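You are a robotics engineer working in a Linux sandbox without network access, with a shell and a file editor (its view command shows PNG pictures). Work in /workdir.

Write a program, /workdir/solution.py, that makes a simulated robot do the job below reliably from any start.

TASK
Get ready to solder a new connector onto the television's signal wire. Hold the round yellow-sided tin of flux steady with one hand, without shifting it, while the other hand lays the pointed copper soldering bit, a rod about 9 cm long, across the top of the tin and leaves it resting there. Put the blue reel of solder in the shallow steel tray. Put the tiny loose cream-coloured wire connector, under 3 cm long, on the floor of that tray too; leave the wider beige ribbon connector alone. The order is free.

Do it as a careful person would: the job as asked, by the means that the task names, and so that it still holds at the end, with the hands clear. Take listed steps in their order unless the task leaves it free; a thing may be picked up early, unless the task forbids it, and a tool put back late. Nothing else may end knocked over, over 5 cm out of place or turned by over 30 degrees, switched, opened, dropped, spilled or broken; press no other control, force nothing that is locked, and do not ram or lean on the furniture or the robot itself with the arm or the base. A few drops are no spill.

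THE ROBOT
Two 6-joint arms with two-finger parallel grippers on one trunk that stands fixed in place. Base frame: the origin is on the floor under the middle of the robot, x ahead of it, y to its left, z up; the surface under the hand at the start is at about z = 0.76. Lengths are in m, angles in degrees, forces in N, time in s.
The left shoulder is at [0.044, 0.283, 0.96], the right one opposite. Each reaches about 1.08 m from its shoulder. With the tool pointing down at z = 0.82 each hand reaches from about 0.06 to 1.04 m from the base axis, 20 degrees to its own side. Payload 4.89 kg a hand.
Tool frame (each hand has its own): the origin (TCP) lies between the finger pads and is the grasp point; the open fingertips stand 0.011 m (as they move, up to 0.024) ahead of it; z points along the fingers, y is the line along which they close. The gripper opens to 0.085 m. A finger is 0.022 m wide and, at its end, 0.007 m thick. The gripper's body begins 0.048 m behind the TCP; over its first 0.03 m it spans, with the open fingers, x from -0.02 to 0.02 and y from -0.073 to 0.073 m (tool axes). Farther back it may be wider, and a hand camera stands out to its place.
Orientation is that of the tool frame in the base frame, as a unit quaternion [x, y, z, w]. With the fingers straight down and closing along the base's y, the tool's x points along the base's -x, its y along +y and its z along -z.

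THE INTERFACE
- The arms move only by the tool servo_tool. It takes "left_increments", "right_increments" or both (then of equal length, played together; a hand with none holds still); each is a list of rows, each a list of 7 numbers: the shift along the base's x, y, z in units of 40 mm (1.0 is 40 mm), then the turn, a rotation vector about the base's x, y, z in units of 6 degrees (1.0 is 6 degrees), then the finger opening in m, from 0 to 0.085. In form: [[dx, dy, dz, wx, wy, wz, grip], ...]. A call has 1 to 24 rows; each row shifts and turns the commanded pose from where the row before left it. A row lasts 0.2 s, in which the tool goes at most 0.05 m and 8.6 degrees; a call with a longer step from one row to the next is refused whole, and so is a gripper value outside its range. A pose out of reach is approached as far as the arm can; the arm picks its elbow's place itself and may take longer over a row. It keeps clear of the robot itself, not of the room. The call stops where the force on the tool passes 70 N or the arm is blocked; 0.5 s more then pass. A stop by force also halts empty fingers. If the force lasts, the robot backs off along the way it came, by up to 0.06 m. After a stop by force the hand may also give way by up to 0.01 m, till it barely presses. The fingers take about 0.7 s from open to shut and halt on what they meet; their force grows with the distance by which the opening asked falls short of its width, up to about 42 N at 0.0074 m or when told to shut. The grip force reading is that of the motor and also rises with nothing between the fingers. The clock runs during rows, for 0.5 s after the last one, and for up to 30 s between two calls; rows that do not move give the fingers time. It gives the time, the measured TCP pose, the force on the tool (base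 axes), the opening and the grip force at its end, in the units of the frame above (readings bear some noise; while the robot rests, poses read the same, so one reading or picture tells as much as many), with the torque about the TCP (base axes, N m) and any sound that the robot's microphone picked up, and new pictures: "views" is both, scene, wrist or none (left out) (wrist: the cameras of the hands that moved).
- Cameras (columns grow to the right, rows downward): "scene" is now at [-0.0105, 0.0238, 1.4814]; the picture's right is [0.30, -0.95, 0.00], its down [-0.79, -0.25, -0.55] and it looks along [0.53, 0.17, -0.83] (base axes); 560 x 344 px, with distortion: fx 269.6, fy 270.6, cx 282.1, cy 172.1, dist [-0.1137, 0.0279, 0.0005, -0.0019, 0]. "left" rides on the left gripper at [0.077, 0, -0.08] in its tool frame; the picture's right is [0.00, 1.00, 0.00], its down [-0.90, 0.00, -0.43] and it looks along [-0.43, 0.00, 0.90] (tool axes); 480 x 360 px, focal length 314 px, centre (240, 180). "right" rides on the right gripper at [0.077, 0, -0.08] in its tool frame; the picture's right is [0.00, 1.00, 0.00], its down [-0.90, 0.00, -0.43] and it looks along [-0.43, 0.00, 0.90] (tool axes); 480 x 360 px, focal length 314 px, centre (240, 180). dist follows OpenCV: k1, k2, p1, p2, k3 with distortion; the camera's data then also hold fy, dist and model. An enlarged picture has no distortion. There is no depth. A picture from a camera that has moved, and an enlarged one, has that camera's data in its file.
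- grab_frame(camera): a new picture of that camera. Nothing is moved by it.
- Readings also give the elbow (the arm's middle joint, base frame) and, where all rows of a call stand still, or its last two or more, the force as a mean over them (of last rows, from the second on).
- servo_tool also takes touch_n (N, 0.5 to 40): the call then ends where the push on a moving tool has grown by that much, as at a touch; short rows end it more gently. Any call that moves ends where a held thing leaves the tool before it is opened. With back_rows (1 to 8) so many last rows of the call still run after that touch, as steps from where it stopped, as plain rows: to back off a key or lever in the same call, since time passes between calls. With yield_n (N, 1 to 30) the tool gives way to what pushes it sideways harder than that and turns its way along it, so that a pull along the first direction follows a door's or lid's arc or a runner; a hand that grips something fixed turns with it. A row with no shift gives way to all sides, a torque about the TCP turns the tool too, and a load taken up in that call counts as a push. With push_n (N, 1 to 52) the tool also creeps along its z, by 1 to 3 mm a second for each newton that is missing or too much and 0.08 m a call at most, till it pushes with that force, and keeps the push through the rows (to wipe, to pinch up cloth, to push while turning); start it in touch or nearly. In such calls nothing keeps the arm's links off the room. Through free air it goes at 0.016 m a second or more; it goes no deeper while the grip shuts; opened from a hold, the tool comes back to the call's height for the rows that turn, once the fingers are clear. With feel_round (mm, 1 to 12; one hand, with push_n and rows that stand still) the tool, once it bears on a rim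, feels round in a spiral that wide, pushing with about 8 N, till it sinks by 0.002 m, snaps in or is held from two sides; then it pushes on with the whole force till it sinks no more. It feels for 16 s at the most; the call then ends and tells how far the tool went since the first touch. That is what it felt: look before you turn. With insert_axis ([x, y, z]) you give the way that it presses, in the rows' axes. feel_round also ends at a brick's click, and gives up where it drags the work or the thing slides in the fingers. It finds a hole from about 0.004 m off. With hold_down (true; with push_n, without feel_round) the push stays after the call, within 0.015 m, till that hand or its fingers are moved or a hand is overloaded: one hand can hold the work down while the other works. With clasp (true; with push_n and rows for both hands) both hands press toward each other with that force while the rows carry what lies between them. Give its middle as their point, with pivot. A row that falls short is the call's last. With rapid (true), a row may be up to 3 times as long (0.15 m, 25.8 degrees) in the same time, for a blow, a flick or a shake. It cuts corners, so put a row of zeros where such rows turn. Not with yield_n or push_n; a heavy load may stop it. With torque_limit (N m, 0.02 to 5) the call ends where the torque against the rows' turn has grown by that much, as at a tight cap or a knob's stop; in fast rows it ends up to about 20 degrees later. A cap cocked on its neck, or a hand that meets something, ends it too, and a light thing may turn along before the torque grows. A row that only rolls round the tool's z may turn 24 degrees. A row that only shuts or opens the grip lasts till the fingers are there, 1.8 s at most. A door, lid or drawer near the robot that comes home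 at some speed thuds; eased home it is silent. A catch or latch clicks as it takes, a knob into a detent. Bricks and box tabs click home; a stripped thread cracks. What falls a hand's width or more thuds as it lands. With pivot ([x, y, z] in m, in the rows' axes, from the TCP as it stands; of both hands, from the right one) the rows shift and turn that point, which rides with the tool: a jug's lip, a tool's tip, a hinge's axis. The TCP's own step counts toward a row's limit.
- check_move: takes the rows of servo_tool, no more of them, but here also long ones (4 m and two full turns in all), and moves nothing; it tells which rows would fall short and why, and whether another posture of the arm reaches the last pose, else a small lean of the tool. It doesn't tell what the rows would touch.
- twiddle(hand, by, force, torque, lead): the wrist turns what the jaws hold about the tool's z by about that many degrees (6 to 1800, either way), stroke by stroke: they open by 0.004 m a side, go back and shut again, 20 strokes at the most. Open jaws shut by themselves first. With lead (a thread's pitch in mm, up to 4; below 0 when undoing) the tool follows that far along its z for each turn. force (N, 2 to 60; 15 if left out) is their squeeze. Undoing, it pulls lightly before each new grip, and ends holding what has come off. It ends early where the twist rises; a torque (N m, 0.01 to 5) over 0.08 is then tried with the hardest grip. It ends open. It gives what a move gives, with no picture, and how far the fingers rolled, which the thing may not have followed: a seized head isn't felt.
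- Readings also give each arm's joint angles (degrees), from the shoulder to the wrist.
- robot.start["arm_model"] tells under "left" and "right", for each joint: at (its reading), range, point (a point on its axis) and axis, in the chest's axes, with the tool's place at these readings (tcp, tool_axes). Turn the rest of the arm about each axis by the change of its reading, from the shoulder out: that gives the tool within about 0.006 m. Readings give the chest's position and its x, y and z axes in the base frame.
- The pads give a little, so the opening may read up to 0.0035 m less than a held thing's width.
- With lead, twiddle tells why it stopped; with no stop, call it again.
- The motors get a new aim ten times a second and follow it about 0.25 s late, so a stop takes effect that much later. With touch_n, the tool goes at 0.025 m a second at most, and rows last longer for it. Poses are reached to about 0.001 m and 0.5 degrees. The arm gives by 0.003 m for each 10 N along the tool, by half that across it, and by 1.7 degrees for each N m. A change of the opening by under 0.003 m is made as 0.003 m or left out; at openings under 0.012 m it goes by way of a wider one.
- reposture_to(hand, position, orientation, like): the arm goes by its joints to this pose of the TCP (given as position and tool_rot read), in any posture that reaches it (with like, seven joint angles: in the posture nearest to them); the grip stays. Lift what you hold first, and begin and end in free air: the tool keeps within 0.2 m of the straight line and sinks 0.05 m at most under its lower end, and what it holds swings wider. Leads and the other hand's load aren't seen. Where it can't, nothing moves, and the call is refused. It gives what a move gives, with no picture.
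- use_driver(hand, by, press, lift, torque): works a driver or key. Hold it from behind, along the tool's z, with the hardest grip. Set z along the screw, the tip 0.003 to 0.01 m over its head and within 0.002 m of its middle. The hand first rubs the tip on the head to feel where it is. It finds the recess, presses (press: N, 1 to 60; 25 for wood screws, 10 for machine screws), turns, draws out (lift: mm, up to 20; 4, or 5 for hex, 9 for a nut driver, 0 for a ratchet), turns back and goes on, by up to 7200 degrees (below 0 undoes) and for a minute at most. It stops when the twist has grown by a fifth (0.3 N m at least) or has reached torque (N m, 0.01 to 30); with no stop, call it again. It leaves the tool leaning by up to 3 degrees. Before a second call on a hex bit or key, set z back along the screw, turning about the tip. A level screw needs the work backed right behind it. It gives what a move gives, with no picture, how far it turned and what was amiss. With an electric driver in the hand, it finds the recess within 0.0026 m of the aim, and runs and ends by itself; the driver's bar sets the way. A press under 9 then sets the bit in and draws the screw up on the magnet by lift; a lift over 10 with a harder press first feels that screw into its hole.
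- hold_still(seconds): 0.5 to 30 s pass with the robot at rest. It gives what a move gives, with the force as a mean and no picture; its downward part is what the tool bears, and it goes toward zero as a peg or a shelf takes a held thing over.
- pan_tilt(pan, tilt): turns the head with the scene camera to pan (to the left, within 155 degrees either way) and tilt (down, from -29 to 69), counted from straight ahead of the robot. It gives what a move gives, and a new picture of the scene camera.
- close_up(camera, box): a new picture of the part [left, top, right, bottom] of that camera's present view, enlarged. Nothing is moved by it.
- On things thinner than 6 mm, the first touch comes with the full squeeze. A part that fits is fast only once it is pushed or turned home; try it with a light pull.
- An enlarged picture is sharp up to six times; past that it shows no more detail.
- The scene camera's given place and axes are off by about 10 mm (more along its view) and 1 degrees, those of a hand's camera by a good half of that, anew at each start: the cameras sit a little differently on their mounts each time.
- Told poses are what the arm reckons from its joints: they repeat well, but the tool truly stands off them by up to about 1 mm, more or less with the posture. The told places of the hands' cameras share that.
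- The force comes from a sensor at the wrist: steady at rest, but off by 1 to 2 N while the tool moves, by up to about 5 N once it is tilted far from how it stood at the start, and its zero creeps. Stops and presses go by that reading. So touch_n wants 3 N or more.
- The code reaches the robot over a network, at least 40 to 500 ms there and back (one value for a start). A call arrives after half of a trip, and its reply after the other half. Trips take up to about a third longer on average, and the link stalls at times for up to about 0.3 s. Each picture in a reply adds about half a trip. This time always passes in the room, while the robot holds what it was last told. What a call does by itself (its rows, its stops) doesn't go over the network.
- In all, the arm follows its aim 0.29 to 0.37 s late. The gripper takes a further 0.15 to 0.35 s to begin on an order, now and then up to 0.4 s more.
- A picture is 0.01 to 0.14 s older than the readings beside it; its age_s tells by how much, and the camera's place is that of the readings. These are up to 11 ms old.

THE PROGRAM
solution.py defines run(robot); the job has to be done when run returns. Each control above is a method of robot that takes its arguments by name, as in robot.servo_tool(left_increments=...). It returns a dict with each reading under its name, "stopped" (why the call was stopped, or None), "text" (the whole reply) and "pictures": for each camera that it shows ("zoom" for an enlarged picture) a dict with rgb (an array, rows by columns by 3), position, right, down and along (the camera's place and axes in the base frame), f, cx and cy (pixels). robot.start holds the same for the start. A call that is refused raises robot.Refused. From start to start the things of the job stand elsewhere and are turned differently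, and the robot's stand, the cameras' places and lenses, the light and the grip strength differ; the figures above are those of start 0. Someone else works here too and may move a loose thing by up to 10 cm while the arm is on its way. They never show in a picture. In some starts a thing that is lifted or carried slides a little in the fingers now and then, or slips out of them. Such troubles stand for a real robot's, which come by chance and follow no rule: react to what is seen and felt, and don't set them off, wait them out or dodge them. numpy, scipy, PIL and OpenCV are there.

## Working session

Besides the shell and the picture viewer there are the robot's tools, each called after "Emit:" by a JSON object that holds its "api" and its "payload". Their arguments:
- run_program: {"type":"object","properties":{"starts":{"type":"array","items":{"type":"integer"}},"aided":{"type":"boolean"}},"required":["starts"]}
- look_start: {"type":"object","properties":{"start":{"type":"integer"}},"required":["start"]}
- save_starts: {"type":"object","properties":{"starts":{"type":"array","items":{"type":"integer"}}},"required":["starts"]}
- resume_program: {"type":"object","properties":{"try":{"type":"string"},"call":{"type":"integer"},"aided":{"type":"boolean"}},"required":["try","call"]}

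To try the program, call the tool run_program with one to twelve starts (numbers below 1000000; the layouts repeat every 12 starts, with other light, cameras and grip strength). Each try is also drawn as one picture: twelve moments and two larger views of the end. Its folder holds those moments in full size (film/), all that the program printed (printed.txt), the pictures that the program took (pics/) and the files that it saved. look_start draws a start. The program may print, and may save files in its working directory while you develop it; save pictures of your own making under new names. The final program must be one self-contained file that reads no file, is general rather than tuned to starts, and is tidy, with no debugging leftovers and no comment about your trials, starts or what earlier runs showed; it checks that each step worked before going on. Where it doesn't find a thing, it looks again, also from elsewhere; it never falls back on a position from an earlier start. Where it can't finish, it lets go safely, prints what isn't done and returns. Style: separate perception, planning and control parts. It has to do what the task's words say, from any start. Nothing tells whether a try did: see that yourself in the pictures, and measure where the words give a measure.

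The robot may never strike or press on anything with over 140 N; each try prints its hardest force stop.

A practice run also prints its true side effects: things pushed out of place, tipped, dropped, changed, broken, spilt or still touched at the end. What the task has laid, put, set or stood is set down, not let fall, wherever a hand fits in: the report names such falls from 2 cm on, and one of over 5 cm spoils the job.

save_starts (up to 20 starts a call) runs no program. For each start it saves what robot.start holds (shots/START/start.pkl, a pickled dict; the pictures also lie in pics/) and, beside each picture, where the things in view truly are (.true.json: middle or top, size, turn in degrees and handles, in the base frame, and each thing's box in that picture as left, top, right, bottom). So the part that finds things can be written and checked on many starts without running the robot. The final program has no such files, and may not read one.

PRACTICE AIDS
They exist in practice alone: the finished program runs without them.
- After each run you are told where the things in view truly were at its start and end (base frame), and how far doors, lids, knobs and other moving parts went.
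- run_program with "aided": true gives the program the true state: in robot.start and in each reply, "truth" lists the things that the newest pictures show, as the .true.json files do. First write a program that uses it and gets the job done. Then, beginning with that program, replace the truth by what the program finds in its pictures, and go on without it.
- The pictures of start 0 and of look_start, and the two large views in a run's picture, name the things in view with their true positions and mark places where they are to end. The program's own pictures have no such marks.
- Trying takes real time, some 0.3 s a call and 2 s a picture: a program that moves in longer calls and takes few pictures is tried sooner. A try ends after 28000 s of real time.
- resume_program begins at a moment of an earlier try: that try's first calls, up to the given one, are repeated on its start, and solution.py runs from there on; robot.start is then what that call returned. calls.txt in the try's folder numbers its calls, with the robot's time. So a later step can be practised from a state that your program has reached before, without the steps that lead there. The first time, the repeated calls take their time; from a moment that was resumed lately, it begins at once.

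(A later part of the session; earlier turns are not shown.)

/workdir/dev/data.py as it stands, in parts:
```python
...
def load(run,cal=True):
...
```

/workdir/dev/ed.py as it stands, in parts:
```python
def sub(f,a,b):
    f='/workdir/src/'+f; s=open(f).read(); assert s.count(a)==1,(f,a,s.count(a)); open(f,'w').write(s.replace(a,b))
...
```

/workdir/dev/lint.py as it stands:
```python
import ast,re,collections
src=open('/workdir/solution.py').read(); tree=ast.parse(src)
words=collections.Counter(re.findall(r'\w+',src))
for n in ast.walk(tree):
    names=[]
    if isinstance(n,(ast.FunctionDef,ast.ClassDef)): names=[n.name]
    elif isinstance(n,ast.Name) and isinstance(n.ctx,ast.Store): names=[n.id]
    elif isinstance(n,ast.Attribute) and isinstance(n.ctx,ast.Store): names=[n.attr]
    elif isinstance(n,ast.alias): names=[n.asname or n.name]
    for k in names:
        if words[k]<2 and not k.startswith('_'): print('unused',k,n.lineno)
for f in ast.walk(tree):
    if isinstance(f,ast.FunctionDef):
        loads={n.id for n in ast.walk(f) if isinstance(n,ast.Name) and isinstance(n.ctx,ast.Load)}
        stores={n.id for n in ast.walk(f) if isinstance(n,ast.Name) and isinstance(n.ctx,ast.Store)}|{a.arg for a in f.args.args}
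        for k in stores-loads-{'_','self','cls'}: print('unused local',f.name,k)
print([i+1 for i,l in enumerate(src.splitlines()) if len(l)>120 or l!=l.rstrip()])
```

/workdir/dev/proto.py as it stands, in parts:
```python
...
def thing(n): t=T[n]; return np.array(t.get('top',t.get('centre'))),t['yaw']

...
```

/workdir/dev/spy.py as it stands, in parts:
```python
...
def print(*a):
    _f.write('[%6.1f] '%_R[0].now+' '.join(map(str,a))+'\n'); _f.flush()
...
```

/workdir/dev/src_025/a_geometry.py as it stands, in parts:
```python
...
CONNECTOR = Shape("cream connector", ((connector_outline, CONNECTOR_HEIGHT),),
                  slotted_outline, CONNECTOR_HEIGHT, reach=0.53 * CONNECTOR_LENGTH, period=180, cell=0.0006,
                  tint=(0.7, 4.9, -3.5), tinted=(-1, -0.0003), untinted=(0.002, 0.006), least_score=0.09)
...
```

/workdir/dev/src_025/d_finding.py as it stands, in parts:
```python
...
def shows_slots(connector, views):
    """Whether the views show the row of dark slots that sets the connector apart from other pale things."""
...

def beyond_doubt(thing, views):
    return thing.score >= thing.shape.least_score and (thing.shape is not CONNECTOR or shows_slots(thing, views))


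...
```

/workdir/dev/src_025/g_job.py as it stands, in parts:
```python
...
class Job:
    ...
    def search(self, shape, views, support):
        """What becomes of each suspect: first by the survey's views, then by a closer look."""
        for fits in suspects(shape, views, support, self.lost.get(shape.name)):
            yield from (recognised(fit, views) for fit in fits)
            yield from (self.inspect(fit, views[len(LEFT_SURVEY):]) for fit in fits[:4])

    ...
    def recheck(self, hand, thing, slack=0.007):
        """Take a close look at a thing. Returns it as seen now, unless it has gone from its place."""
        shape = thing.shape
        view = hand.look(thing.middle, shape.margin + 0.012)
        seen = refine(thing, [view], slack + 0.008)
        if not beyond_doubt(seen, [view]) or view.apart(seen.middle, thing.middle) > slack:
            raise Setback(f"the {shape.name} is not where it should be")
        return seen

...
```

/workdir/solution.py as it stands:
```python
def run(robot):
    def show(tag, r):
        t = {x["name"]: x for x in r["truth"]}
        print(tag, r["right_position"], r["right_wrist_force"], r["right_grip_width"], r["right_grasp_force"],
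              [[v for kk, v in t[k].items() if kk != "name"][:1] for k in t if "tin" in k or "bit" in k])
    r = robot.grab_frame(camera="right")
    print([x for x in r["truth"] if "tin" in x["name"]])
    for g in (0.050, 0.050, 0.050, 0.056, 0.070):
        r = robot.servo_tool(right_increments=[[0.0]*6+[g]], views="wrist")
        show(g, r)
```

View /workdir/view/m.png

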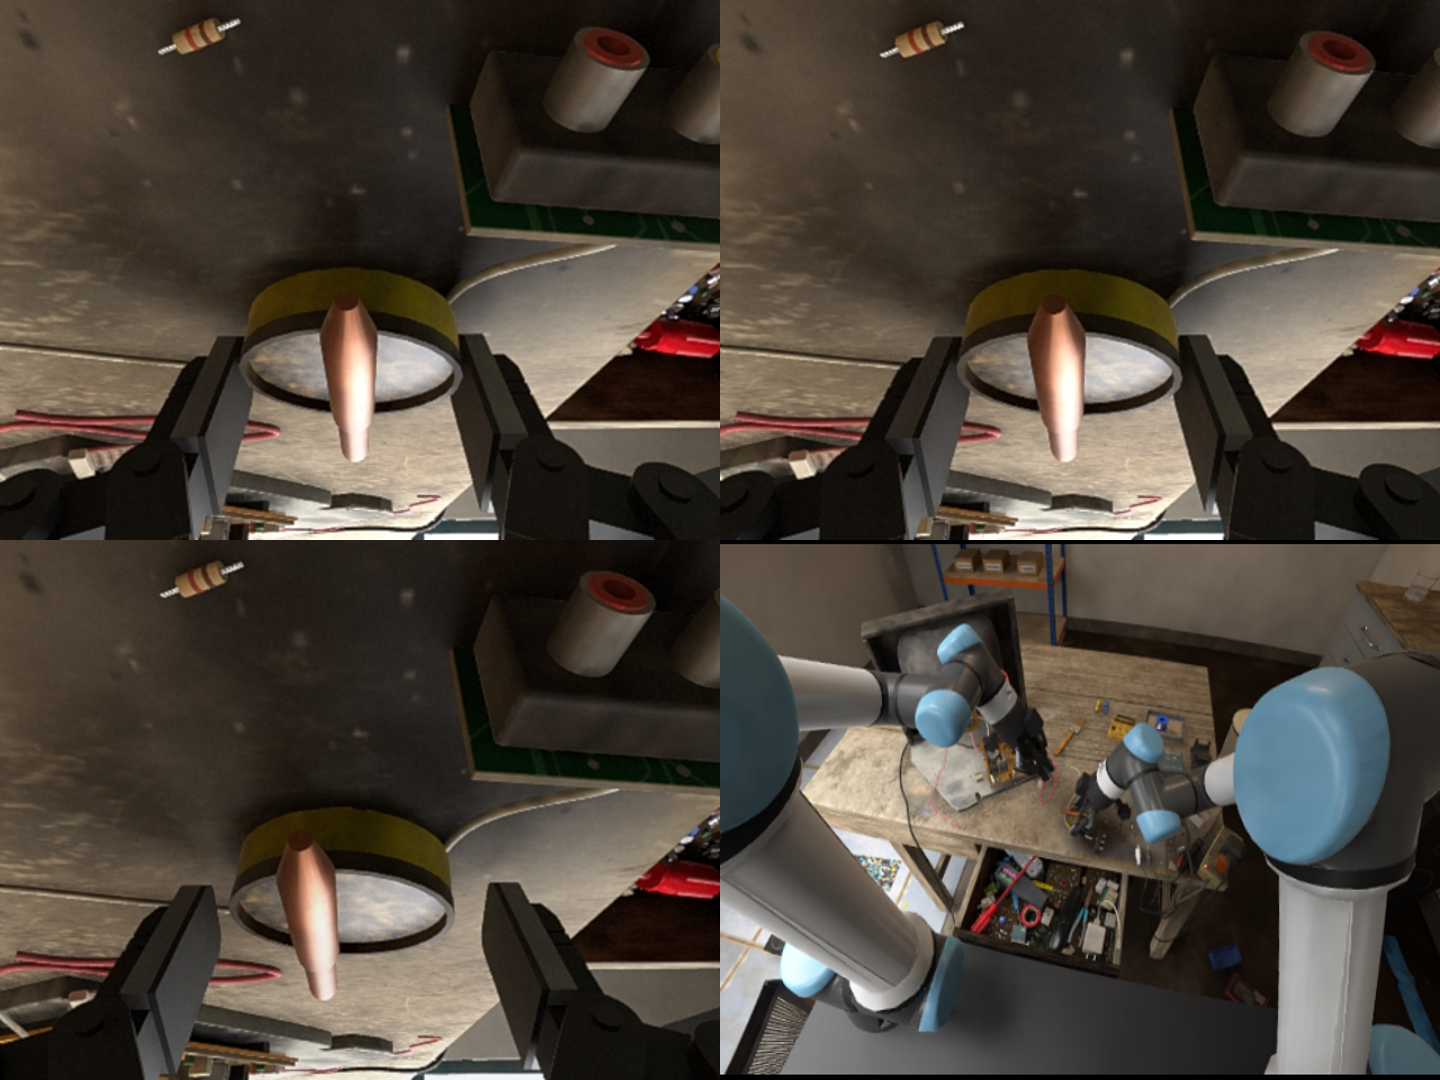

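```bash
cd /workdir && python3 - <<'EOF'
import glob,json
for s in sorted(glob.glob('shots/*'),key=lambda p:int(p.split('/')[-1])):
    for f in sorted(glob.glob(s+'/pics/*.true.json')):
        d=json.load(open(f))
        d=d if isinstance(d,list) else d.get('things',d)
        t=[x for x in d if 'tin' in x.get('name','')]
        if t:
            print(s,{k:v for k,v in t[0].items() if k!='box'}); break
EOF
ls runs/025_start49/pics | tail -20
```

```text
shots/0 {'name': 'flux tin', 'centre': [0.483, 0.061, 0.769], 'size': [0.055, 0.055, 0.016], 'yaw': -108.0, 'tilt': 3, 'foot_top_z': [0.76, 0.779]}
shots/1 {'name': 'flux tin', 'centre': [0.487, 0.11, 0.769], 'size': [0.055, 0.055, 0.016], 'yaw': -144.0, 'tilt': 3, 'foot_top_z': [0.759, 0.779]}
shots/2 {'name': 'flux tin', 'centre': [0.481, 0.026, 0.77], 'size': [0.055, 0.055, 0.016], 'yaw': -14.0, 'tilt': 1, 'foot_top_z': [0.762, 0.778]}
shots/3 {'name': 'flux tin', 'centre': [0.483, 0.061, 0.769], 'size': [0.055, 0.055, 0.016], 'yaw': 31.0, 'tilt': 3, 'foot_top_z': [0.759, 0.78]}
shots/4 {'name': 'flux tin', 'centre': [0.504, 0.084, 0.769], 'size': [0.055, 0.055, 0.016], 'yaw': 97.0, 'tilt': 3, 'foot_top_z': [0.759, 0.779]}
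shots/5 {'name': 'flux tin', 'centre': [0.534, 0.058, 0.769], 'size': [0.055, 0.055, 0.016], 'yaw': -128.0, 'tilt': 3, 'foot_top_z': [0.76, 0.779]}
shots/6 {'name': 'flux tin', 'centre': [0.559, 0.038, 0.77], 'size': [0.055, 0.055, 0.016], 'yaw': 67.0, 'tilt': 4, 'foot_top_z': [0.76, 0.78]}
shots/7 {'name': 'flux tin', 'centre': [0.53, 0.11, 0.77], 'size': [0.055, 0.055, 0.016], 'yaw': 53.0, 'tilt': 3, 'foot_top_z': [0.76, 0.779]}
shots/8 {'name': 'flux tin', 'centre': [0.529, 0.061, 0.77], 'size': [0.055, 0.055, 0.016], 'yaw': -86.0, 'tilt': 4, 'foot_top_z': [0.759, 0.78]}
shots/9 {'name': 'flux tin', 'centre': [0.49, 0.062, 0.769], 'size': [0.055, 0.055, 0.016], 'yaw': 160.0, 'tilt': 3, 'foot_top_z': [0.76, 0.779]}
shots/10 {'name': 'flux tin', 'centre': [0.522, 0.129, 0.769], 'size': [0.055, 0.055, 0.016], 'yaw': -22.0, 'tilt': 3, 'foot_top_z': [0.76, 0.779]}
shots/11 {'name': 'flux tin', 'centre': [0.504, 0.058, 0.768], 'size': [0.055, 0.055, 0.016], 'yaw': -90.0, 'tilt': 0, 'foot_top_z': [0.76, 0.776]}
shots/12 {'name': 'flux tin', 'centre': [0.483, 0.061, 0.769], 'size': [0.055, 0.055, 0.016], 'yaw': -108.0, 'tilt': 3, 'foot_top_z': [0.76, 0.779]}
shots/13 {'name': 'flux tin', 'centre': [0.487, 0.11, 0.769], 'size': [0.055, 0.055, 0.016], 'yaw': -144.0, 'tilt': 3, 'foot_top_z': [0.759, 0.779]}
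shots/14 {'name': 'flux tin', 'centre': [0.481, 0.026, 0.77], 'size': [0.055, 0.055, 0.016], 'yaw': -14.0, 'tilt': 1, 'foot_top_z': [0.762, 0.778]}
shots/15 {'name': 'flux tin', 'centre': [0.483, 0.061, 0.769], 'size': [0.055, 0.055, 0.016], 'yaw': 31.0, 'tilt': 3, 'foot_top_z': [0.759, 0.78]}
shots/16 {'name': 'flux tin', 'centre': [0.504, 0.084, 0.769], 'size': [0.055, 0.055, 0.016], 'yaw': 97.0, 'tilt': 3, 'foot_top_z': [0.759, 0.779]}
shots/17 {'name': 'flux tin', 'centre': [0.534, 0.058, 0.769], 'size': [0.055, 0.055, 0.016], 'yaw': -128.0, 'tilt': 3, 'foot_top_z': [0.76, 0.779]}
shots/18 {'name': 'flux tin', 'centre': [0.559, 0.038, 0.77], 'size': [0.055, 0.055, 0.016], 'yaw': 67.0, 'tilt': 4, 'foot_top_z': [0.76, 0.78]}
shots/19 {'name': 'flux tin', 'centre': [0.53, 0.11, 0.77], 'size': [0.055, 0.055, 0.016], 'yaw': 53.0, 'tilt': 3, 'foot_top_z': [0.76, 0.779]}
117_zoom.json
117_zoom.png
124_zoom.json
124_zoom.png
131_zoom.json
131_zoom.png
132_zoom.json
132_zoom.png
135_zoom.json
135_zoom.png
138_zoom.json
138_zoom.png
144_zoom.json
144_zoom.png
147_zoom.json
147_zoom.png
163_zoom.json
163_zoom.png
164_zoom.json
164_zoom.png
```

```bash
cd /workdir && grep -n "least_score\|Shape(" src/a_geometry.py; grep -h "recheck" runs/02[0-5]_start*/log.txt runs/01[6-9]_start*/log.txt | awk '{print}' | python3 -c "
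import sys,re,collections
d=collections.defaultdict(list)
for l in sys.stdin:
    m=re.search(r'recheck (.*?) \d+ \[.*\] \S+ (\S+)$',l.strip())
    if m: d[m.group(1)].append(float(m.group(2)))
for k,v in d.items():
    v=sorted(v); print(k,len(v),v[:14],v[len(v)//2])
"; sed -n 1,200p src/a_geometry.py
```

```text
217:    least_score: float
236:REEL = Shape("reel of solder", ((reel_outline, REEL_HEIGHT), (tail_outline, TAIL_HEIGHT)),
238:             tint=(-2.0, 0.0, 2.0), tinted=(-1, -0.001), untinted=(0.004, 0.014), least_score=0.40)
239:TIN = Shape("tin of flux", ((tin_outline, TIN_HEIGHT),),
241:            tint=(0.0, 11.0, -11.0), tinted=(0.0, 0.004), untinted=(0.014, 0.02), least_score=0.36)
242:TRAY = Shape("tray", ((tray_outline, TRAY_FLOOR), (tray_wall_outline, TRAY_RIM)),
244:             tint=(-9.0, 0.0, 9.0), tinted=(-0.005, 0.001), untinted=(0.01, 0.016), least_score=0.36)
245:BIT = Shape("copper bit", ((bit_outline, 2 * BIT_RADIUS),),
247:            tint=(3.5, -3.5, 0.0), tinted=(-1, -0.001), untinted=(0.003, 0.008), least_score=0.38)
248:CONNECTOR = Shape("cream connector", ((connector_outline, CONNECTOR_HEIGHT),),
250:                  tint=(0.7, 4.9, -3.5), tinted=(-1, -0.0003), untinted=(0.002, 0.006), least_score=0.09)
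251:TUMBLED_CONNECTOR = replace(CONNECTOR, face=connector_outline, height=0.006, least_score=0.45)
252:LEANING_BIT = replace(BIT, parts=((bit_outline, 0.036),), height=0.015, least_score=0.34, pitch=12.0)
copper bit 231 [0.38, 0.43, 0.44, 0.45, 0.45, 0.5, 0.5, 0.51, 0.52, 0.53, 0.55, 0.55, 0.56, 0.56] 0.7
tin of flux 169 [0.42, 0.43, 0.44, 0.44, 0.44, 0.45, 0.45, 0.45, 0.45, 0.45, 0.45, 0.45, 0.45, 0.45] 0.61
reel of solder 167 [0.0, 0.0, 0.01, 0.02, 0.46, 0.56, 0.58, 0.58, 0.59, 0.59, 0.59, 0.6, 0.6, 0.6] 0.72
tray 170 [0.12, 0.45, 0.46, 0.5, 0.5, 0.51, 0.51, 0.51, 0.51, 0.51, 0.52, 0.53, 0.53, 0.53] 0.67
cream connector 150 [0.22, 0.33, 0.38, 0.41, 0.45, 0.46, 0.48, 0.49, 0.49, 0.49, 0.5, 0.51, 0.51, 0.51] 0.58
"""Get a repair bench ready for soldering.

The reel of solder and the cream connector go into the steel tray. Then the right hand holds
the tin of flux while the left hand lays the copper bit across it.

The file has five parts: geometry, perception, planning, control and the job itself.
Lengths are in metres and angles in degrees, in the robot's base frame.
"""
import functools
import itertools
import math
from collections.abc import Callable
from dataclasses import dataclass, replace

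import cv2
import numpy as np
from scipy import ndimage, sparse
from scipy.optimize import minimize
from scipy.sparse.csgraph import dijkstra
from scipy.spatial.transform import Rotation


class Setback(Exception):
    """A step did not work; it may be tried again."""


# ======================================================================================
# Geometry: frames and the hand
# ======================================================================================

BENCH = 0.76
UP = np.array([0.0, 0.0, 1.0])

WIDE_OPEN = 0.085
FINGER_HALF_WIDTH = 0.011
CAMERA_PLACE = np.array([0.077, 0.0, -0.08])
CAMERA_TILT = 25.5


def heading(degrees):
    """The level unit vector at this angle from the base's x."""
    return np.array([math.cos(math.radians(degrees)), math.sin(math.radians(degrees)), 0.0])


def wrap(angle, period=360.0):
    return (angle + period / 2) % period - period / 2


def at_height(point, z):
    return np.array([point[0], point[1], z])


def level_distance(a, b):
    return math.hypot(a[0] - b[0], a[1] - b[1])


def tip_reach(opening):
    """How far the fingertips stand ahead of the TCP; they swing forward as they shut."""
    link = 0.057
    return 0.0237 - (link - math.sqrt(link ** 2 - (opening / 2 - 0.006) ** 2))


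def finger_boxes(opening):
    """Both fingers as boxes (low corner, high corner) in the tool frame: the pads, then what is behind them."""
    tip, half = tip_reach(opening), opening / 2
    parts = [((-0.011, half, tip - 0.037), (0.011, half + 0.007, tip)),
             ((-0.011, half + 0.007, tip - 0.037), (0.011, half + 0.014, tip - 0.006)),
             ((-0.014, half, tip - 0.058), (0.014, half + 0.027, tip - 0.040))]
    return np.array([box for low, high in parts
                     for box in ((low, high), ((low[0], -high[1], low[2]), (high[0], -low[1], high[2])))])


PALM_BOX = np.array([(-0.020, -0.073, -0.103), (0.020, 0.073, -0.036)])
WRIST_BOXES = np.array([((-0.038, -0.038, -0.160), (0.038, 0.038, -0.103)),
                        ((-0.054, -0.017, -0.119), (-0.031, 0.017, -0.083)),
                        ((0.038, -0.022, -0.120), (0.104, 0.022, -0.085))])


@dataclass(frozen=True)
class Pose:
    """A tool pose. The fingers point down, and by `lean` toward the heading `yaw`; they close
    level and square to that heading. The camera rides on the side away from the heading."""
    xyz: np.ndarray
    yaw: float = 0.0
    lean: float = 0.0

    def rotation(self):
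        return Rotation.from_euler("ZY", [self.yaw, 180.0 - self.lean], degrees=True)

    def shifted(self, shift):
        return replace(self, xyz=self.xyz + shift)

    def raised_to(self, z):
        return replace(self, xyz=at_height(self.xyz, max(z, self.xyz[2])))

    def toward(self, other, share):
        return Pose(self.xyz + share * (other.xyz - self.xyz), self.yaw + share * (other.yaw - self.yaw),
                    self.lean + share * (other.lean - self.lean))

    def to_base(self, points):
        return self.xyz + np.asarray(points) @ self.rotation.as_matrix().T

    def to_tool(self, points):
        return (np.asarray(points) - self.xyz) @ self.rotation.as_matrix()


@dataclass(frozen=True)
class Grid:
    """A raster in the base frame: rows run along x, columns along y. It may slope about its middle."""
    x0: float
    y0: float
    rows: int
    columns: int
    cell: float
    slope: tuple = (0.0, 0.0)

    @classmethod
    def around(cls, point, radius, cell):
        count = int(round(radius / cell))
        return cls(point[0] - count * cell, point[1] - count * cell, 2 * count + 1, 2 * count + 1, cell)

    @classmethod
    def of_work_area(cls, cell):
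        """The part of the bench that the hands can reach."""
        return cls(0.31, -0.40, int(0.74 / cell), int(0.82 / cell), cell)

    def rising(self, yaw, pitch):
        return replace(self, slope=tuple(math.tan(math.radians(pitch)) * heading(yaw)[:2]))

    def point(self, row, column, z):
        rise = self.slope[0] * (row - self.rows // 2) + self.slope[1] * (column - self.columns // 2)
        return np.stack([self.x0 + row * self.cell, self.y0 + column * self.cell, z + rise * self.cell], axis=-1)

    def points(self, z):
        return self.point(*np.indices((self.rows, self.columns)), z)

    def nearest(self, points):
        """The rows and columns of the cells nearest to these points."""
        return (np.clip(np.rint((points[..., 0] - self.x0) / self.cell).astype(int), 0, self.rows - 1),
                np.clip(np.rint((points[..., 1] - self.y0) / self.cell).astype(int), 0, self.columns - 1))


# ======================================================================================
# Geometry: the things of the job
#
# An outline gives the signed distance, below zero inside, of points (u, v) in a thing's own frame.
# ======================================================================================

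REEL_RADIUS, REEL_HOLE, REEL_HEIGHT = 0.020, 0.0088, 0.026
TAIL_PATH, TAIL_HEIGHT = ((0.010, 0.0254, 0.049), (0.0183, 0.0202, 0.0171)), 0.020
CONNECTOR_LENGTH, CONNECTOR_WIDTH, CONNECTOR_HEIGHT = 0.026, 0.009, 0.007
SLOT_PITCH = 0.004
TIN_RADIUS, TIN_HEIGHT = 0.0275, 0.017
BIT_LENGTH, BIT_RADIUS = 0.096, 0.0052
BIT_PROFILE = ((-0.048, -0.008, -0.006, 0.030, 0.040, 0.048), (0.0044, 0.0044, 0.0055, 0.0055, 0.0038, 0.0008))
TRAY_LENGTH, TRAY_WIDTH, TRAY_CORNER, TRAY_FLOOR, TRAY_RIM = 0.126, 0.086, 0.011, 0.003, 0.020


def box_distance(u, v, length, width, corner):
    a, b = np.abs(u) - length / 2 + corner, np.abs(v) - width / 2 + corner
    return np.hypot(np.maximum(a, 0), np.maximum(b, 0)) + np.minimum(np.maximum(a, b), 0) - corner


def reel_outline(u, v):
    return np.hypot(u, v) - REEL_RADIUS


def flange_outline(u, v):
    return np.maximum(reel_outline(u, v), REEL_HOLE - np.hypot(u, v))


def tail_outline(u, v):
    """The stiff end of the solder wire, which stands out from the reel."""
    half = TAIL_PATH[0][-1] / 2
    return np.maximum(np.abs(v - np.interp(u, *TAIL_PATH)), np.abs(u - half) - half) - 0.001


def tin_outline(u, v):
    return np.hypot(u, v) - TIN_RADIUS + 0.0007


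def tray_outline(u, v):
    return box_distance(u, v, TRAY_LENGTH, TRAY_WIDTH, TRAY_CORNER)


def tray_wall_outline(u, v):
    return np.abs(tray_outline(u, v) + 0.001) - 0.001


def bit_outline(u, v):
    return np.maximum(np.abs(v) - np.interp(u, *BIT_PROFILE), np.abs(u) - BIT_LENGTH / 2)


def connector_outline(u, v):
    return box_distance(u, v, CONNECTOR_LENGTH, CONNECTOR_WIDTH - 0.0005, 0.0008)


def slotted_outline(u, v):
    slots = np.min([box_distance(u - n * SLOT_PITCH, v, 0.002, 0.005, 0.0) for n in np.arange(-2.5, 3)], axis=0)
```

```bash
cd /workdir && python3 - <<'EOF'
exec(open('dev/ed.py').read())
sub(D,'''def beyond_doubt(thing, views):
    return thing.score >= thing.shape.least_score and (thing.shape is not CONNECTOR or shows_slots(thing, views))
''','''def beyond_doubt(thing, views, expected=False):
    """Whether a fit is good enough. A thing that is expected at its place needs less proof."""
    least = thing.shape.least_score * (0.75 if expected else 1.0)
    return thing.score >= least and (thing.shape is not CONNECTOR or shows_slots(thing, views))
''')
sub(G,"if not beyond_doubt(seen, [view]) or","if not beyond_doubt(seen, [view], expected=True) or")
EOF
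dev/build.sh && python3 dev/lint.py; sed -n 200,300p src/a_geometry.py; cat src/b_views.py src/c_relief.py
```

```text
1331 solution.py
[]
    slots = np.min([box_distance(u - n * SLOT_PITCH, v, 0.002, 0.005, 0.0) for n in np.arange(-2.5, 3)], axis=0)
    return np.maximum(connector_outline(u, v), -slots)


@dataclass(frozen=True)
class Shape:
    """A kind of thing: the room that it takes, and how it looks from above."""
    name: str
    parts: tuple            # outline and top of each solid part; the part to grasp comes first
    face: Callable          # the outline that is looked for
    height: float           # of that outline
    reach: float            # of that outline from its middle
    period: float           # the turn after which it looks the same; 0 if it is round
    cell: float             # the fineness at which it is looked at
    tint: tuple             # a mix of the logs of red, green and blue, which is higher by 1 or more
    tinted: tuple           # in this band of distances from the outline
    untinted: tuple         # than in this one
    least_score: float
    pitch: float = 0.0      # by which its front end is raised

    @property
    def margin(self):
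        return self.reach + self.untinted[1]

    @property
    def yaw_step(self):
        return math.degrees(3.0 * self.cell / self.reach)

    def rim(self):
        """The corners of the convex figure round all its parts."""
        points = Grid.around((0, 0), TRAY_LENGTH, 0.001).points(0.0)[..., :2]
        inside = np.any([outline(points[..., 0], points[..., 1]) < 0.0005 for outline, _ in self.parts], axis=0)
        return cv2.convexHull(np.float32(points[inside]))[:, 0]


REEL = Shape("reel of solder", ((reel_outline, REEL_HEIGHT), (tail_outline, TAIL_HEIGHT)),
             flange_outline, REEL_HEIGHT, reach=REEL_RADIUS, period=0, cell=0.001,
             tint=(-2.0, 0.0, 2.0), tinted=(-1, -0.001), untinted=(0.004, 0.014), least_score=0.40)
TIN = Shape("tin of flux", ((tin_outline, TIN_HEIGHT),),
            tin_outline, TIN_HEIGHT, reach=TIN_RADIUS, period=0, cell=0.001,
            tint=(0.0, 11.0, -11.0), tinted=(0.0, 0.004), untinted=(0.014, 0.02), least_score=0.36)
TRAY = Shape("tray", ((tray_outline, TRAY_FLOOR), (tray_wall_outline, TRAY_RIM)),
             tray_outline, TRAY_RIM, reach=0.6 * TRAY_LENGTH, period=180, cell=0.0012,
             tint=(-9.0, 0.0, 9.0), tinted=(-0.005, 0.001), untinted=(0.01, 0.016), least_score=0.36)
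BIT = Shape("copper bit", ((bit_outline, 2 * BIT_RADIUS),),
            bit_outline, BIT_RADIUS, reach=BIT_LENGTH / 2, period=360, cell=0.001,
            tint=(3.5, -3.5, 0.0), tinted=(-1, -0.001), untinted=(0.003, 0.008), least_score=0.38)
CONNECTOR = Shape("cream connector", ((connector_outline, CONNECTOR_HEIGHT),),
                  slotted_outline, CONNECTOR_HEIGHT, reach=0.53 * CONNECTOR_LENGTH, period=180, cell=0.0006,
                  tint=(0.7, 4.9, -3.5), tinted=(-1, -0.0003), untinted=(0.002, 0.006), least_score=0.09)
TUMBLED_CONNECTOR = replace(CONNECTOR, face=connector_outline, height=0.006, least_score=0.45)
LEANING_BIT = replace(BIT, parts=((bit_outline, 0.036),), height=0.015, least_score=0.34, pitch=12.0)
FALLEN_FORMS = {CONNECTOR: (TUMBLED_CONNECTOR,), BIT: (LEANING_BIT,)}


@dataclass(frozen=True)
class Thing:
    """A thing in its place: the middle of its underside, its turn, and how well it was seen there."""
    shape: Shape
    foot: np.ndarray
    yaw: float = 0.0
    score: float = 0.0

    @property
    def middle(self):
        """Of the outline that is looked for."""
        return self.foot + self.shape.height * UP

    @property
    def rotation(self):
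        return Rotation.from_euler("ZY", [self.yaw, -self.shape.pitch], degrees=True)

    def to_base(self, points):
        points = np.asarray(points)
        return self.foot + points[..., :1] * heading(self.yaw) + points[..., 1:] * heading(self.yaw + 90)

    def to_own(self, points):
        offsets = np.asarray(points) - self.foot
        return offsets @ heading(self.yaw), offsets @ heading(self.yaw + 90)

    def corners(self):
        rim = self.to_base(self.shape.rim)
        return np.vstack([rim, rim + max(top for _, top in self.shape.parts) * UP])


# ======================================================================================
# Perception: pictures, plan views and the cameras' true mounts
# ======================================================================================

class Mount:
    """How a hand's camera truly sits: a shift and a turn from its told place, in its own axes."""

    def __init__(self):
        self.error = np.zeros(6)


class View:
    """One picture of a hand's camera, with the pixels that the hand itself hides."""

    def __init__(self, picture, mount, pose, opening):
        self.rgb = np.ascontiguousarray(picture["rgb"], dtype=np.float32)
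        self.mount, self.pose = mount, pose
        self.told_place = np.array(picture["position"], dtype=float)
        self.told_axes = np.column_stack([picture["right"], picture["down"], picture["along"]])
        self.f, self.centre = picture["f"], np.array([picture["cx"], picture["cy"]]) - 0.5
        self.clear = self._clear_of_hand(pose, opening)
        self.usual_logs = np.median(np.log(self.rgb[self.clear > 0][::7] + 10.0), axis=0)

    def _clear_of_hand(self, pose, opening):
        margin = 0.002 if self.mount.error.any() else 0.008
        boxes = [(np.maximum(low - margin, [-1, -1, -0.06]), high + margin)
                 for low, high in (*finger_boxes(opening), PALM_BOX)]
        return self.clear_of([pose.to_base(list(itertools.product(*zip(*box)))) for box in boxes])

    def clear_of(self, bodies):
        """The pixels that none of these convex bodies covers; each is given by its corners."""
        clear = np.full(self.rgb.shape[:2], 255, np.uint8)
        for corners in bodies:
            pixels = np.clip(self.project(corners), -9999, 9999)
            cv2.fillConvexPoly(clear, cv2.convexHull(pixels.round().astype(np.int32)), 0)
        return clear

    def camera(self, error=None):
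        """The camera's place, and its axes (right, down, along) as columns."""
        error = self.mount.error if error is None else error
        return (self.told_place + self.told_axes @ error[:3],
                self.told_axes @ Rotation.from_rotvec(error[3:]).as_matrix())

    def project(self, points):
        place, axes = self.camera()
        local = (np.asarray(points) - place) @ axes
        return self.centre + self.f * local[..., :2] / np.maximum(local[..., 2:], 1e-3)

    def ground(self, pixels, z, error=None):
        """Where the rays of these pixels meet the level plane at height z."""
        place, axes = self.camera(error)
        flat = (np.asarray(pixels) - self.centre) / self.f
        rays = flat @ axes[:, :2].T + axes[:, 2]
        return place + rays * ((z - place[2]) / rays[..., 2:])

    def pixel_size(self, point):
        """The length that one pixel spans at this point."""
        place, axes = self.camera()
        return float((np.asarray(point) - place) @ axes[:, 2]) / self.f

    def apart(self, a, b):
        """The distance between two points, square to the line of sight."""
        return float(np.linalg.norm(self.project(a) - self.project(b))) * self.pixel_size(a)

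    def sample(self, image, points):
        """The image's values at these points, and which of them are in view."""
        pixels = np.float32(self.project(points)).reshape(-1, points.shape[-2], 2)
        return (cv2.remap(image, pixels, None, cv2.INTER_LINEAR).reshape(points.shape[:-1]),
                cv2.remap(self.clear, pixels, None, cv2.INTER_NEAREST).reshape(points.shape[:-1]) > 0)

    def plan(self, grid, z, image=None):
        """The picture as seen from straight above, true to scale at height z, and its valid cells."""
        place, axes = self.camera()
        lens = np.array([[self.f, 0, self.centre[0]], [0, self.f, self.centre[1]], [0, 0, 1]])
        corner = grid.point(0, 0, z)
        steps = np.column_stack([grid.point(0, 1, z) - corner, grid.point(1, 0, z) - corner, corner - place])
        warp, size = lens @ axes.T @ steps, (grid.columns, grid.rows)
        if image is None:
            fineness = grid.cell / self.pixel_size(grid.point(grid.rows / 2, grid.columns / 2, z))
            image = blurred(self.rgb, 0.4 * fineness) if 1.5 < fineness < 20 else self.rgb
        values = cv2.warpPerspective(image, warp, size, flags=cv2.INTER_LINEAR | cv2.WARP_INVERSE_MAP,
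                                     borderMode=cv2.BORDER_REPLICATE)
        valid = cv2.warpPerspective(self.clear, warp, size, flags=cv2.INTER_NEAREST | cv2.WARP_INVERSE_MAP) > 0
        depth = np.add.outer(warp[2, 1] * np.arange(grid.rows), warp[2, 0] * np.arange(grid.columns)) + warp[2, 2]
        return values, valid & (depth > 0.03)


def blurred(image, sigma):
    return cv2.GaussianBlur(image, (0, 0), sigma)


def brightness(rgb):
    return np.log(rgb.mean(axis=-1) + 8.0)


def grain(rgb, fine, coarse):
    """The fine texture of a picture, free of light and shade."""
    light = brightness(rgb)
    return blurred(light, fine) - blurred(light, coarse)


WORK_AREA = Grid.of_work_area(0.001)


def parabola_peak(before, peak, after):
    return 0.5 * (before - after) / min(before - 2 * peak + after, -1e-6)


def match_patches(first, second, search):
    """Pairs of grid cells at which two plan views show the same patch of the bench."""
    (image_a, valid_a), (image_b, valid_b) = first, second
    half, reach = 14, 14 + search
    usable = (ndimage.minimum_filter(valid_a, 2 * half + 1, mode="constant")
              & ndimage.minimum_filter(valid_b, 2 * reach + 1, mode="constant"))
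    pairs = []
    for row, column in np.argwhere(usable[::20, ::20]) * 20:
        patch = image_a[row - half:row + half + 1, column - half:column + half + 1]
        window = image_b[row - reach:row + reach + 1, column - reach:column + reach + 1]
        fit = cv2.matchTemplate(window, patch, cv2.TM_CCOEFF_NORMED)
        i, j = np.unravel_index(fit.argmax(), fit.shape)
        if fit[i, j] < 0.55 or not (0 < i < 2 * search and 0 < j < 2 * search):
            continue
        pairs.append([row, column, row + i - search + parabola_peak(*fit[i - 1:i + 2, j]),
                      column + j - search + parabola_peak(*fit[i, j - 1:j + 2])])
    return np.reshape(pairs, (-1, 4))


def calibrate(views):
    """Set the cameras' mounts so that all views agree on where the bench's grain lies.
    Returns, for the least certain mount, how many matched patches agree to within a millimetre."""
    mounts = list(dict.fromkeys(view.mount for view in views))
    spread = np.tile([0.005] * 3 + [math.radians(0.6)] * 3, len(mounts))
    for search, tolerance in ((22, 0.003), (6, 0.0008), (3, 0.0004)):
        plans = [view.plan(WORK_AREA, BENCH) for view in views]
        plans = [(np.clip(grain(rgb, 1.0, 4.0), -0.06, 0.06), valid) for rgb, valid in plans]
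        links = []
        for (a, plan_a), (b, plan_b) in itertools.combinations(zip(views, plans), 2):
            cells = match_patches(plan_a, plan_b, search)
            if len(cells):
                links.append((a, a.project(WORK_AREA.point(cells[:, 0], cells[:, 1], BENCH)),
                              b, b.project(WORK_AREA.point(cells[:, 2], cells[:, 3], BENCH))))
        if not links:
            return 0

        def gaps(scaled):
            errors = dict(zip(mounts, (scaled * spread).reshape(-1, 6)))
            return [np.linalg.norm(a.ground(in_a, BENCH, errors[a.mount]) - b.ground(in_b, BENCH, errors[b.mount]),
                                   axis=1) for a, in_a, b, in_b in links]

        def misfit(scaled):
            ratio = np.concatenate(gaps(scaled)) / tolerance
            return np.sum(ratio ** 2 / (1 + ratio ** 2)) + scaled @ scaled

        start = np.concatenate([mount.error for mount in mounts]) / spread
        best = minimize(misfit, start, method="BFGS", options={"maxiter": 60, "gtol": 0.05}).x
        for mount, error in zip(mounts, (best * spread).reshape(-1, 6)):
            mount.error = error
    agreeing = [int(np.sum(gap < 0.001)) for gap in gaps(best)]
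    return min(sum(count for count, (a, _, b, _) in zip(agreeing, links) if mount in (a.mount, b.mount))
               for mount in mounts)


# ======================================================================================
# Perception: the relief of the bench
# ======================================================================================

RELIEF_GRID = Grid.of_work_area(0.0015)
RELIEF_LEVELS = np.concatenate([np.arange(0, 32, 2), np.arange(32, 80, 4), np.arange(80, 170, 6)]) / 1000
UNSEEN_HEIGHT = 0.08


def stereo_features(view, bodies):
    """A picture's texture at an even contrast, its two hues, and which pixels count: not the bodies'."""
    counts = np.float32(cv2.erode(view.clear & view.clear_of(bodies), np.ones((5, 5))) > 0)

    def mean(image, sigma):
        return blurred(image * counts, sigma) / (blurred(counts, sigma) + 1e-4)

    logs = np.log(blurred(view.rgb, 0.7) + 10.0) - view.usual_logs
    light = logs.mean(axis=-1)
    texture = light - mean(light, 3.0)
    texture /= np.sqrt(mean(texture ** 2, 2.0) + 0.012 ** 2)
    return np.dstack([texture, (logs[..., :2] - logs[..., 1:]) / 0.15, counts])


def agreement_at(level, views, features):
    """How alike the views are at each cell, if all that they show lay at this level."""
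    sums, squares = np.zeros((2, RELIEF_GRID.rows, RELIEF_GRID.columns, 4), np.float32)
    for view, image in zip(views, features):
        values, valid = view.plan(RELIEF_GRID, BENCH + level, image)
        valid = (valid & (values[..., 3] > 0.99)).view(np.uint8)
        cv2.accumulate(values, sums, valid)
        cv2.accumulateSquare(values, squares, valid)
    count = sums[..., 3]
    pairs = count * (count - 1)
    weight = 1 / (pairs + 3)
    spread = count[..., None] * squares - sums ** 2
    hue_gap = (spread[..., 1] + spread[..., 2]) * weight
    shared = (sums[..., 0] ** 2 - squares[..., 0]) * weight - 0.25 * hue_gap / (1 + hue_gap)
    energy = squares[..., 0] * np.maximum(count - 1, 0) * weight + 0.25
    return sum(share * blurred(shared, window) / blurred(energy, window) for share, window in ((0.6, 1.6), (0.4, 5.0)))


def measure_relief(views, bodies):
    """The height over the bench of all but the given bodies: the level at which the views agree best.
    What is in sight of too few views is taken to be tall."""
    features = [stereo_features(view, bodies) for view in views]
    agreement = np.array([agreement_at(level, views, features) - 0.8 * level for level in RELIEF_LEVELS])
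    balance = sum(np.where(valid, values[..., 3] - 0.6, 0) for values, valid in
                  (view.plan(RELIEF_GRID, BENCH, image) for view, image in zip(views, features)))
    hidden = balance < -0.5
    sure = ndimage.grey_opening(blurred(agreement.max(axis=0), 4.0), 9) > 0.13
    heights = ndimage.median_filter(RELIEF_LEVELS[agreement.argmax(axis=0)] * (sure & ~hidden), 5)
    heights = np.minimum(heights, np.maximum(ndimage.grey_opening(heights, 9), 0.03))
    heights = np.where(sure | hidden, heights, ndimage.maximum_filter(heights * sure, 21))
    in_sight = sum(view.plan(RELIEF_GRID, BENCH + UNSEEN_HEIGHT / 2, view.clear)[1] for view in views)
    return Relief(BENCH + np.where(in_sight < 2, UNSEEN_HEIGHT, heights))


class Relief:
    """The z of the highest surface at each cell."""

    def __init__(self, tops):
        self.tops = np.float32(tops)
        self._widened = {}

    def with_parts(self, thing, parts):
        u, v = thing.to_own(RELIEF_GRID.points(BENCH))
        return Relief(np.max([self.tops, *((outline(u, v) < 0.001) * (thing.foot[2] + top) for outline, top in parts)],
                             axis=0))

    def top(self, points, margin):
        """The z of the highest surface within the margin of each point."""
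        if margin not in self._widened:
            size = 2 * round(margin / RELIEF_GRID.cell) + 1
            self._widened[margin] = cv2.dilate(self.tops, cv2.getStructuringElement(cv2.MORPH_ELLIPSE, (size, size)))
        return self._widened[margin][RELIEF_GRID.nearest(points)]
```

```bash
cd /workdir && cp solution.py dev/solution_033.py && rm -rf dev/src_033 && cp -r src dev/src_033 && grep -n "open(\|pickle\|truth\|print(" solution.py
```

```text
1228:                    print(f"While withdrawing: {trouble}.")
1234:            print(f"While parking: {trouble}.")
1309:                print(f"Setback: {trouble}.")
1331:    print("Not done: " + "; ".join(undone) + "." if undone else "Done.")
```

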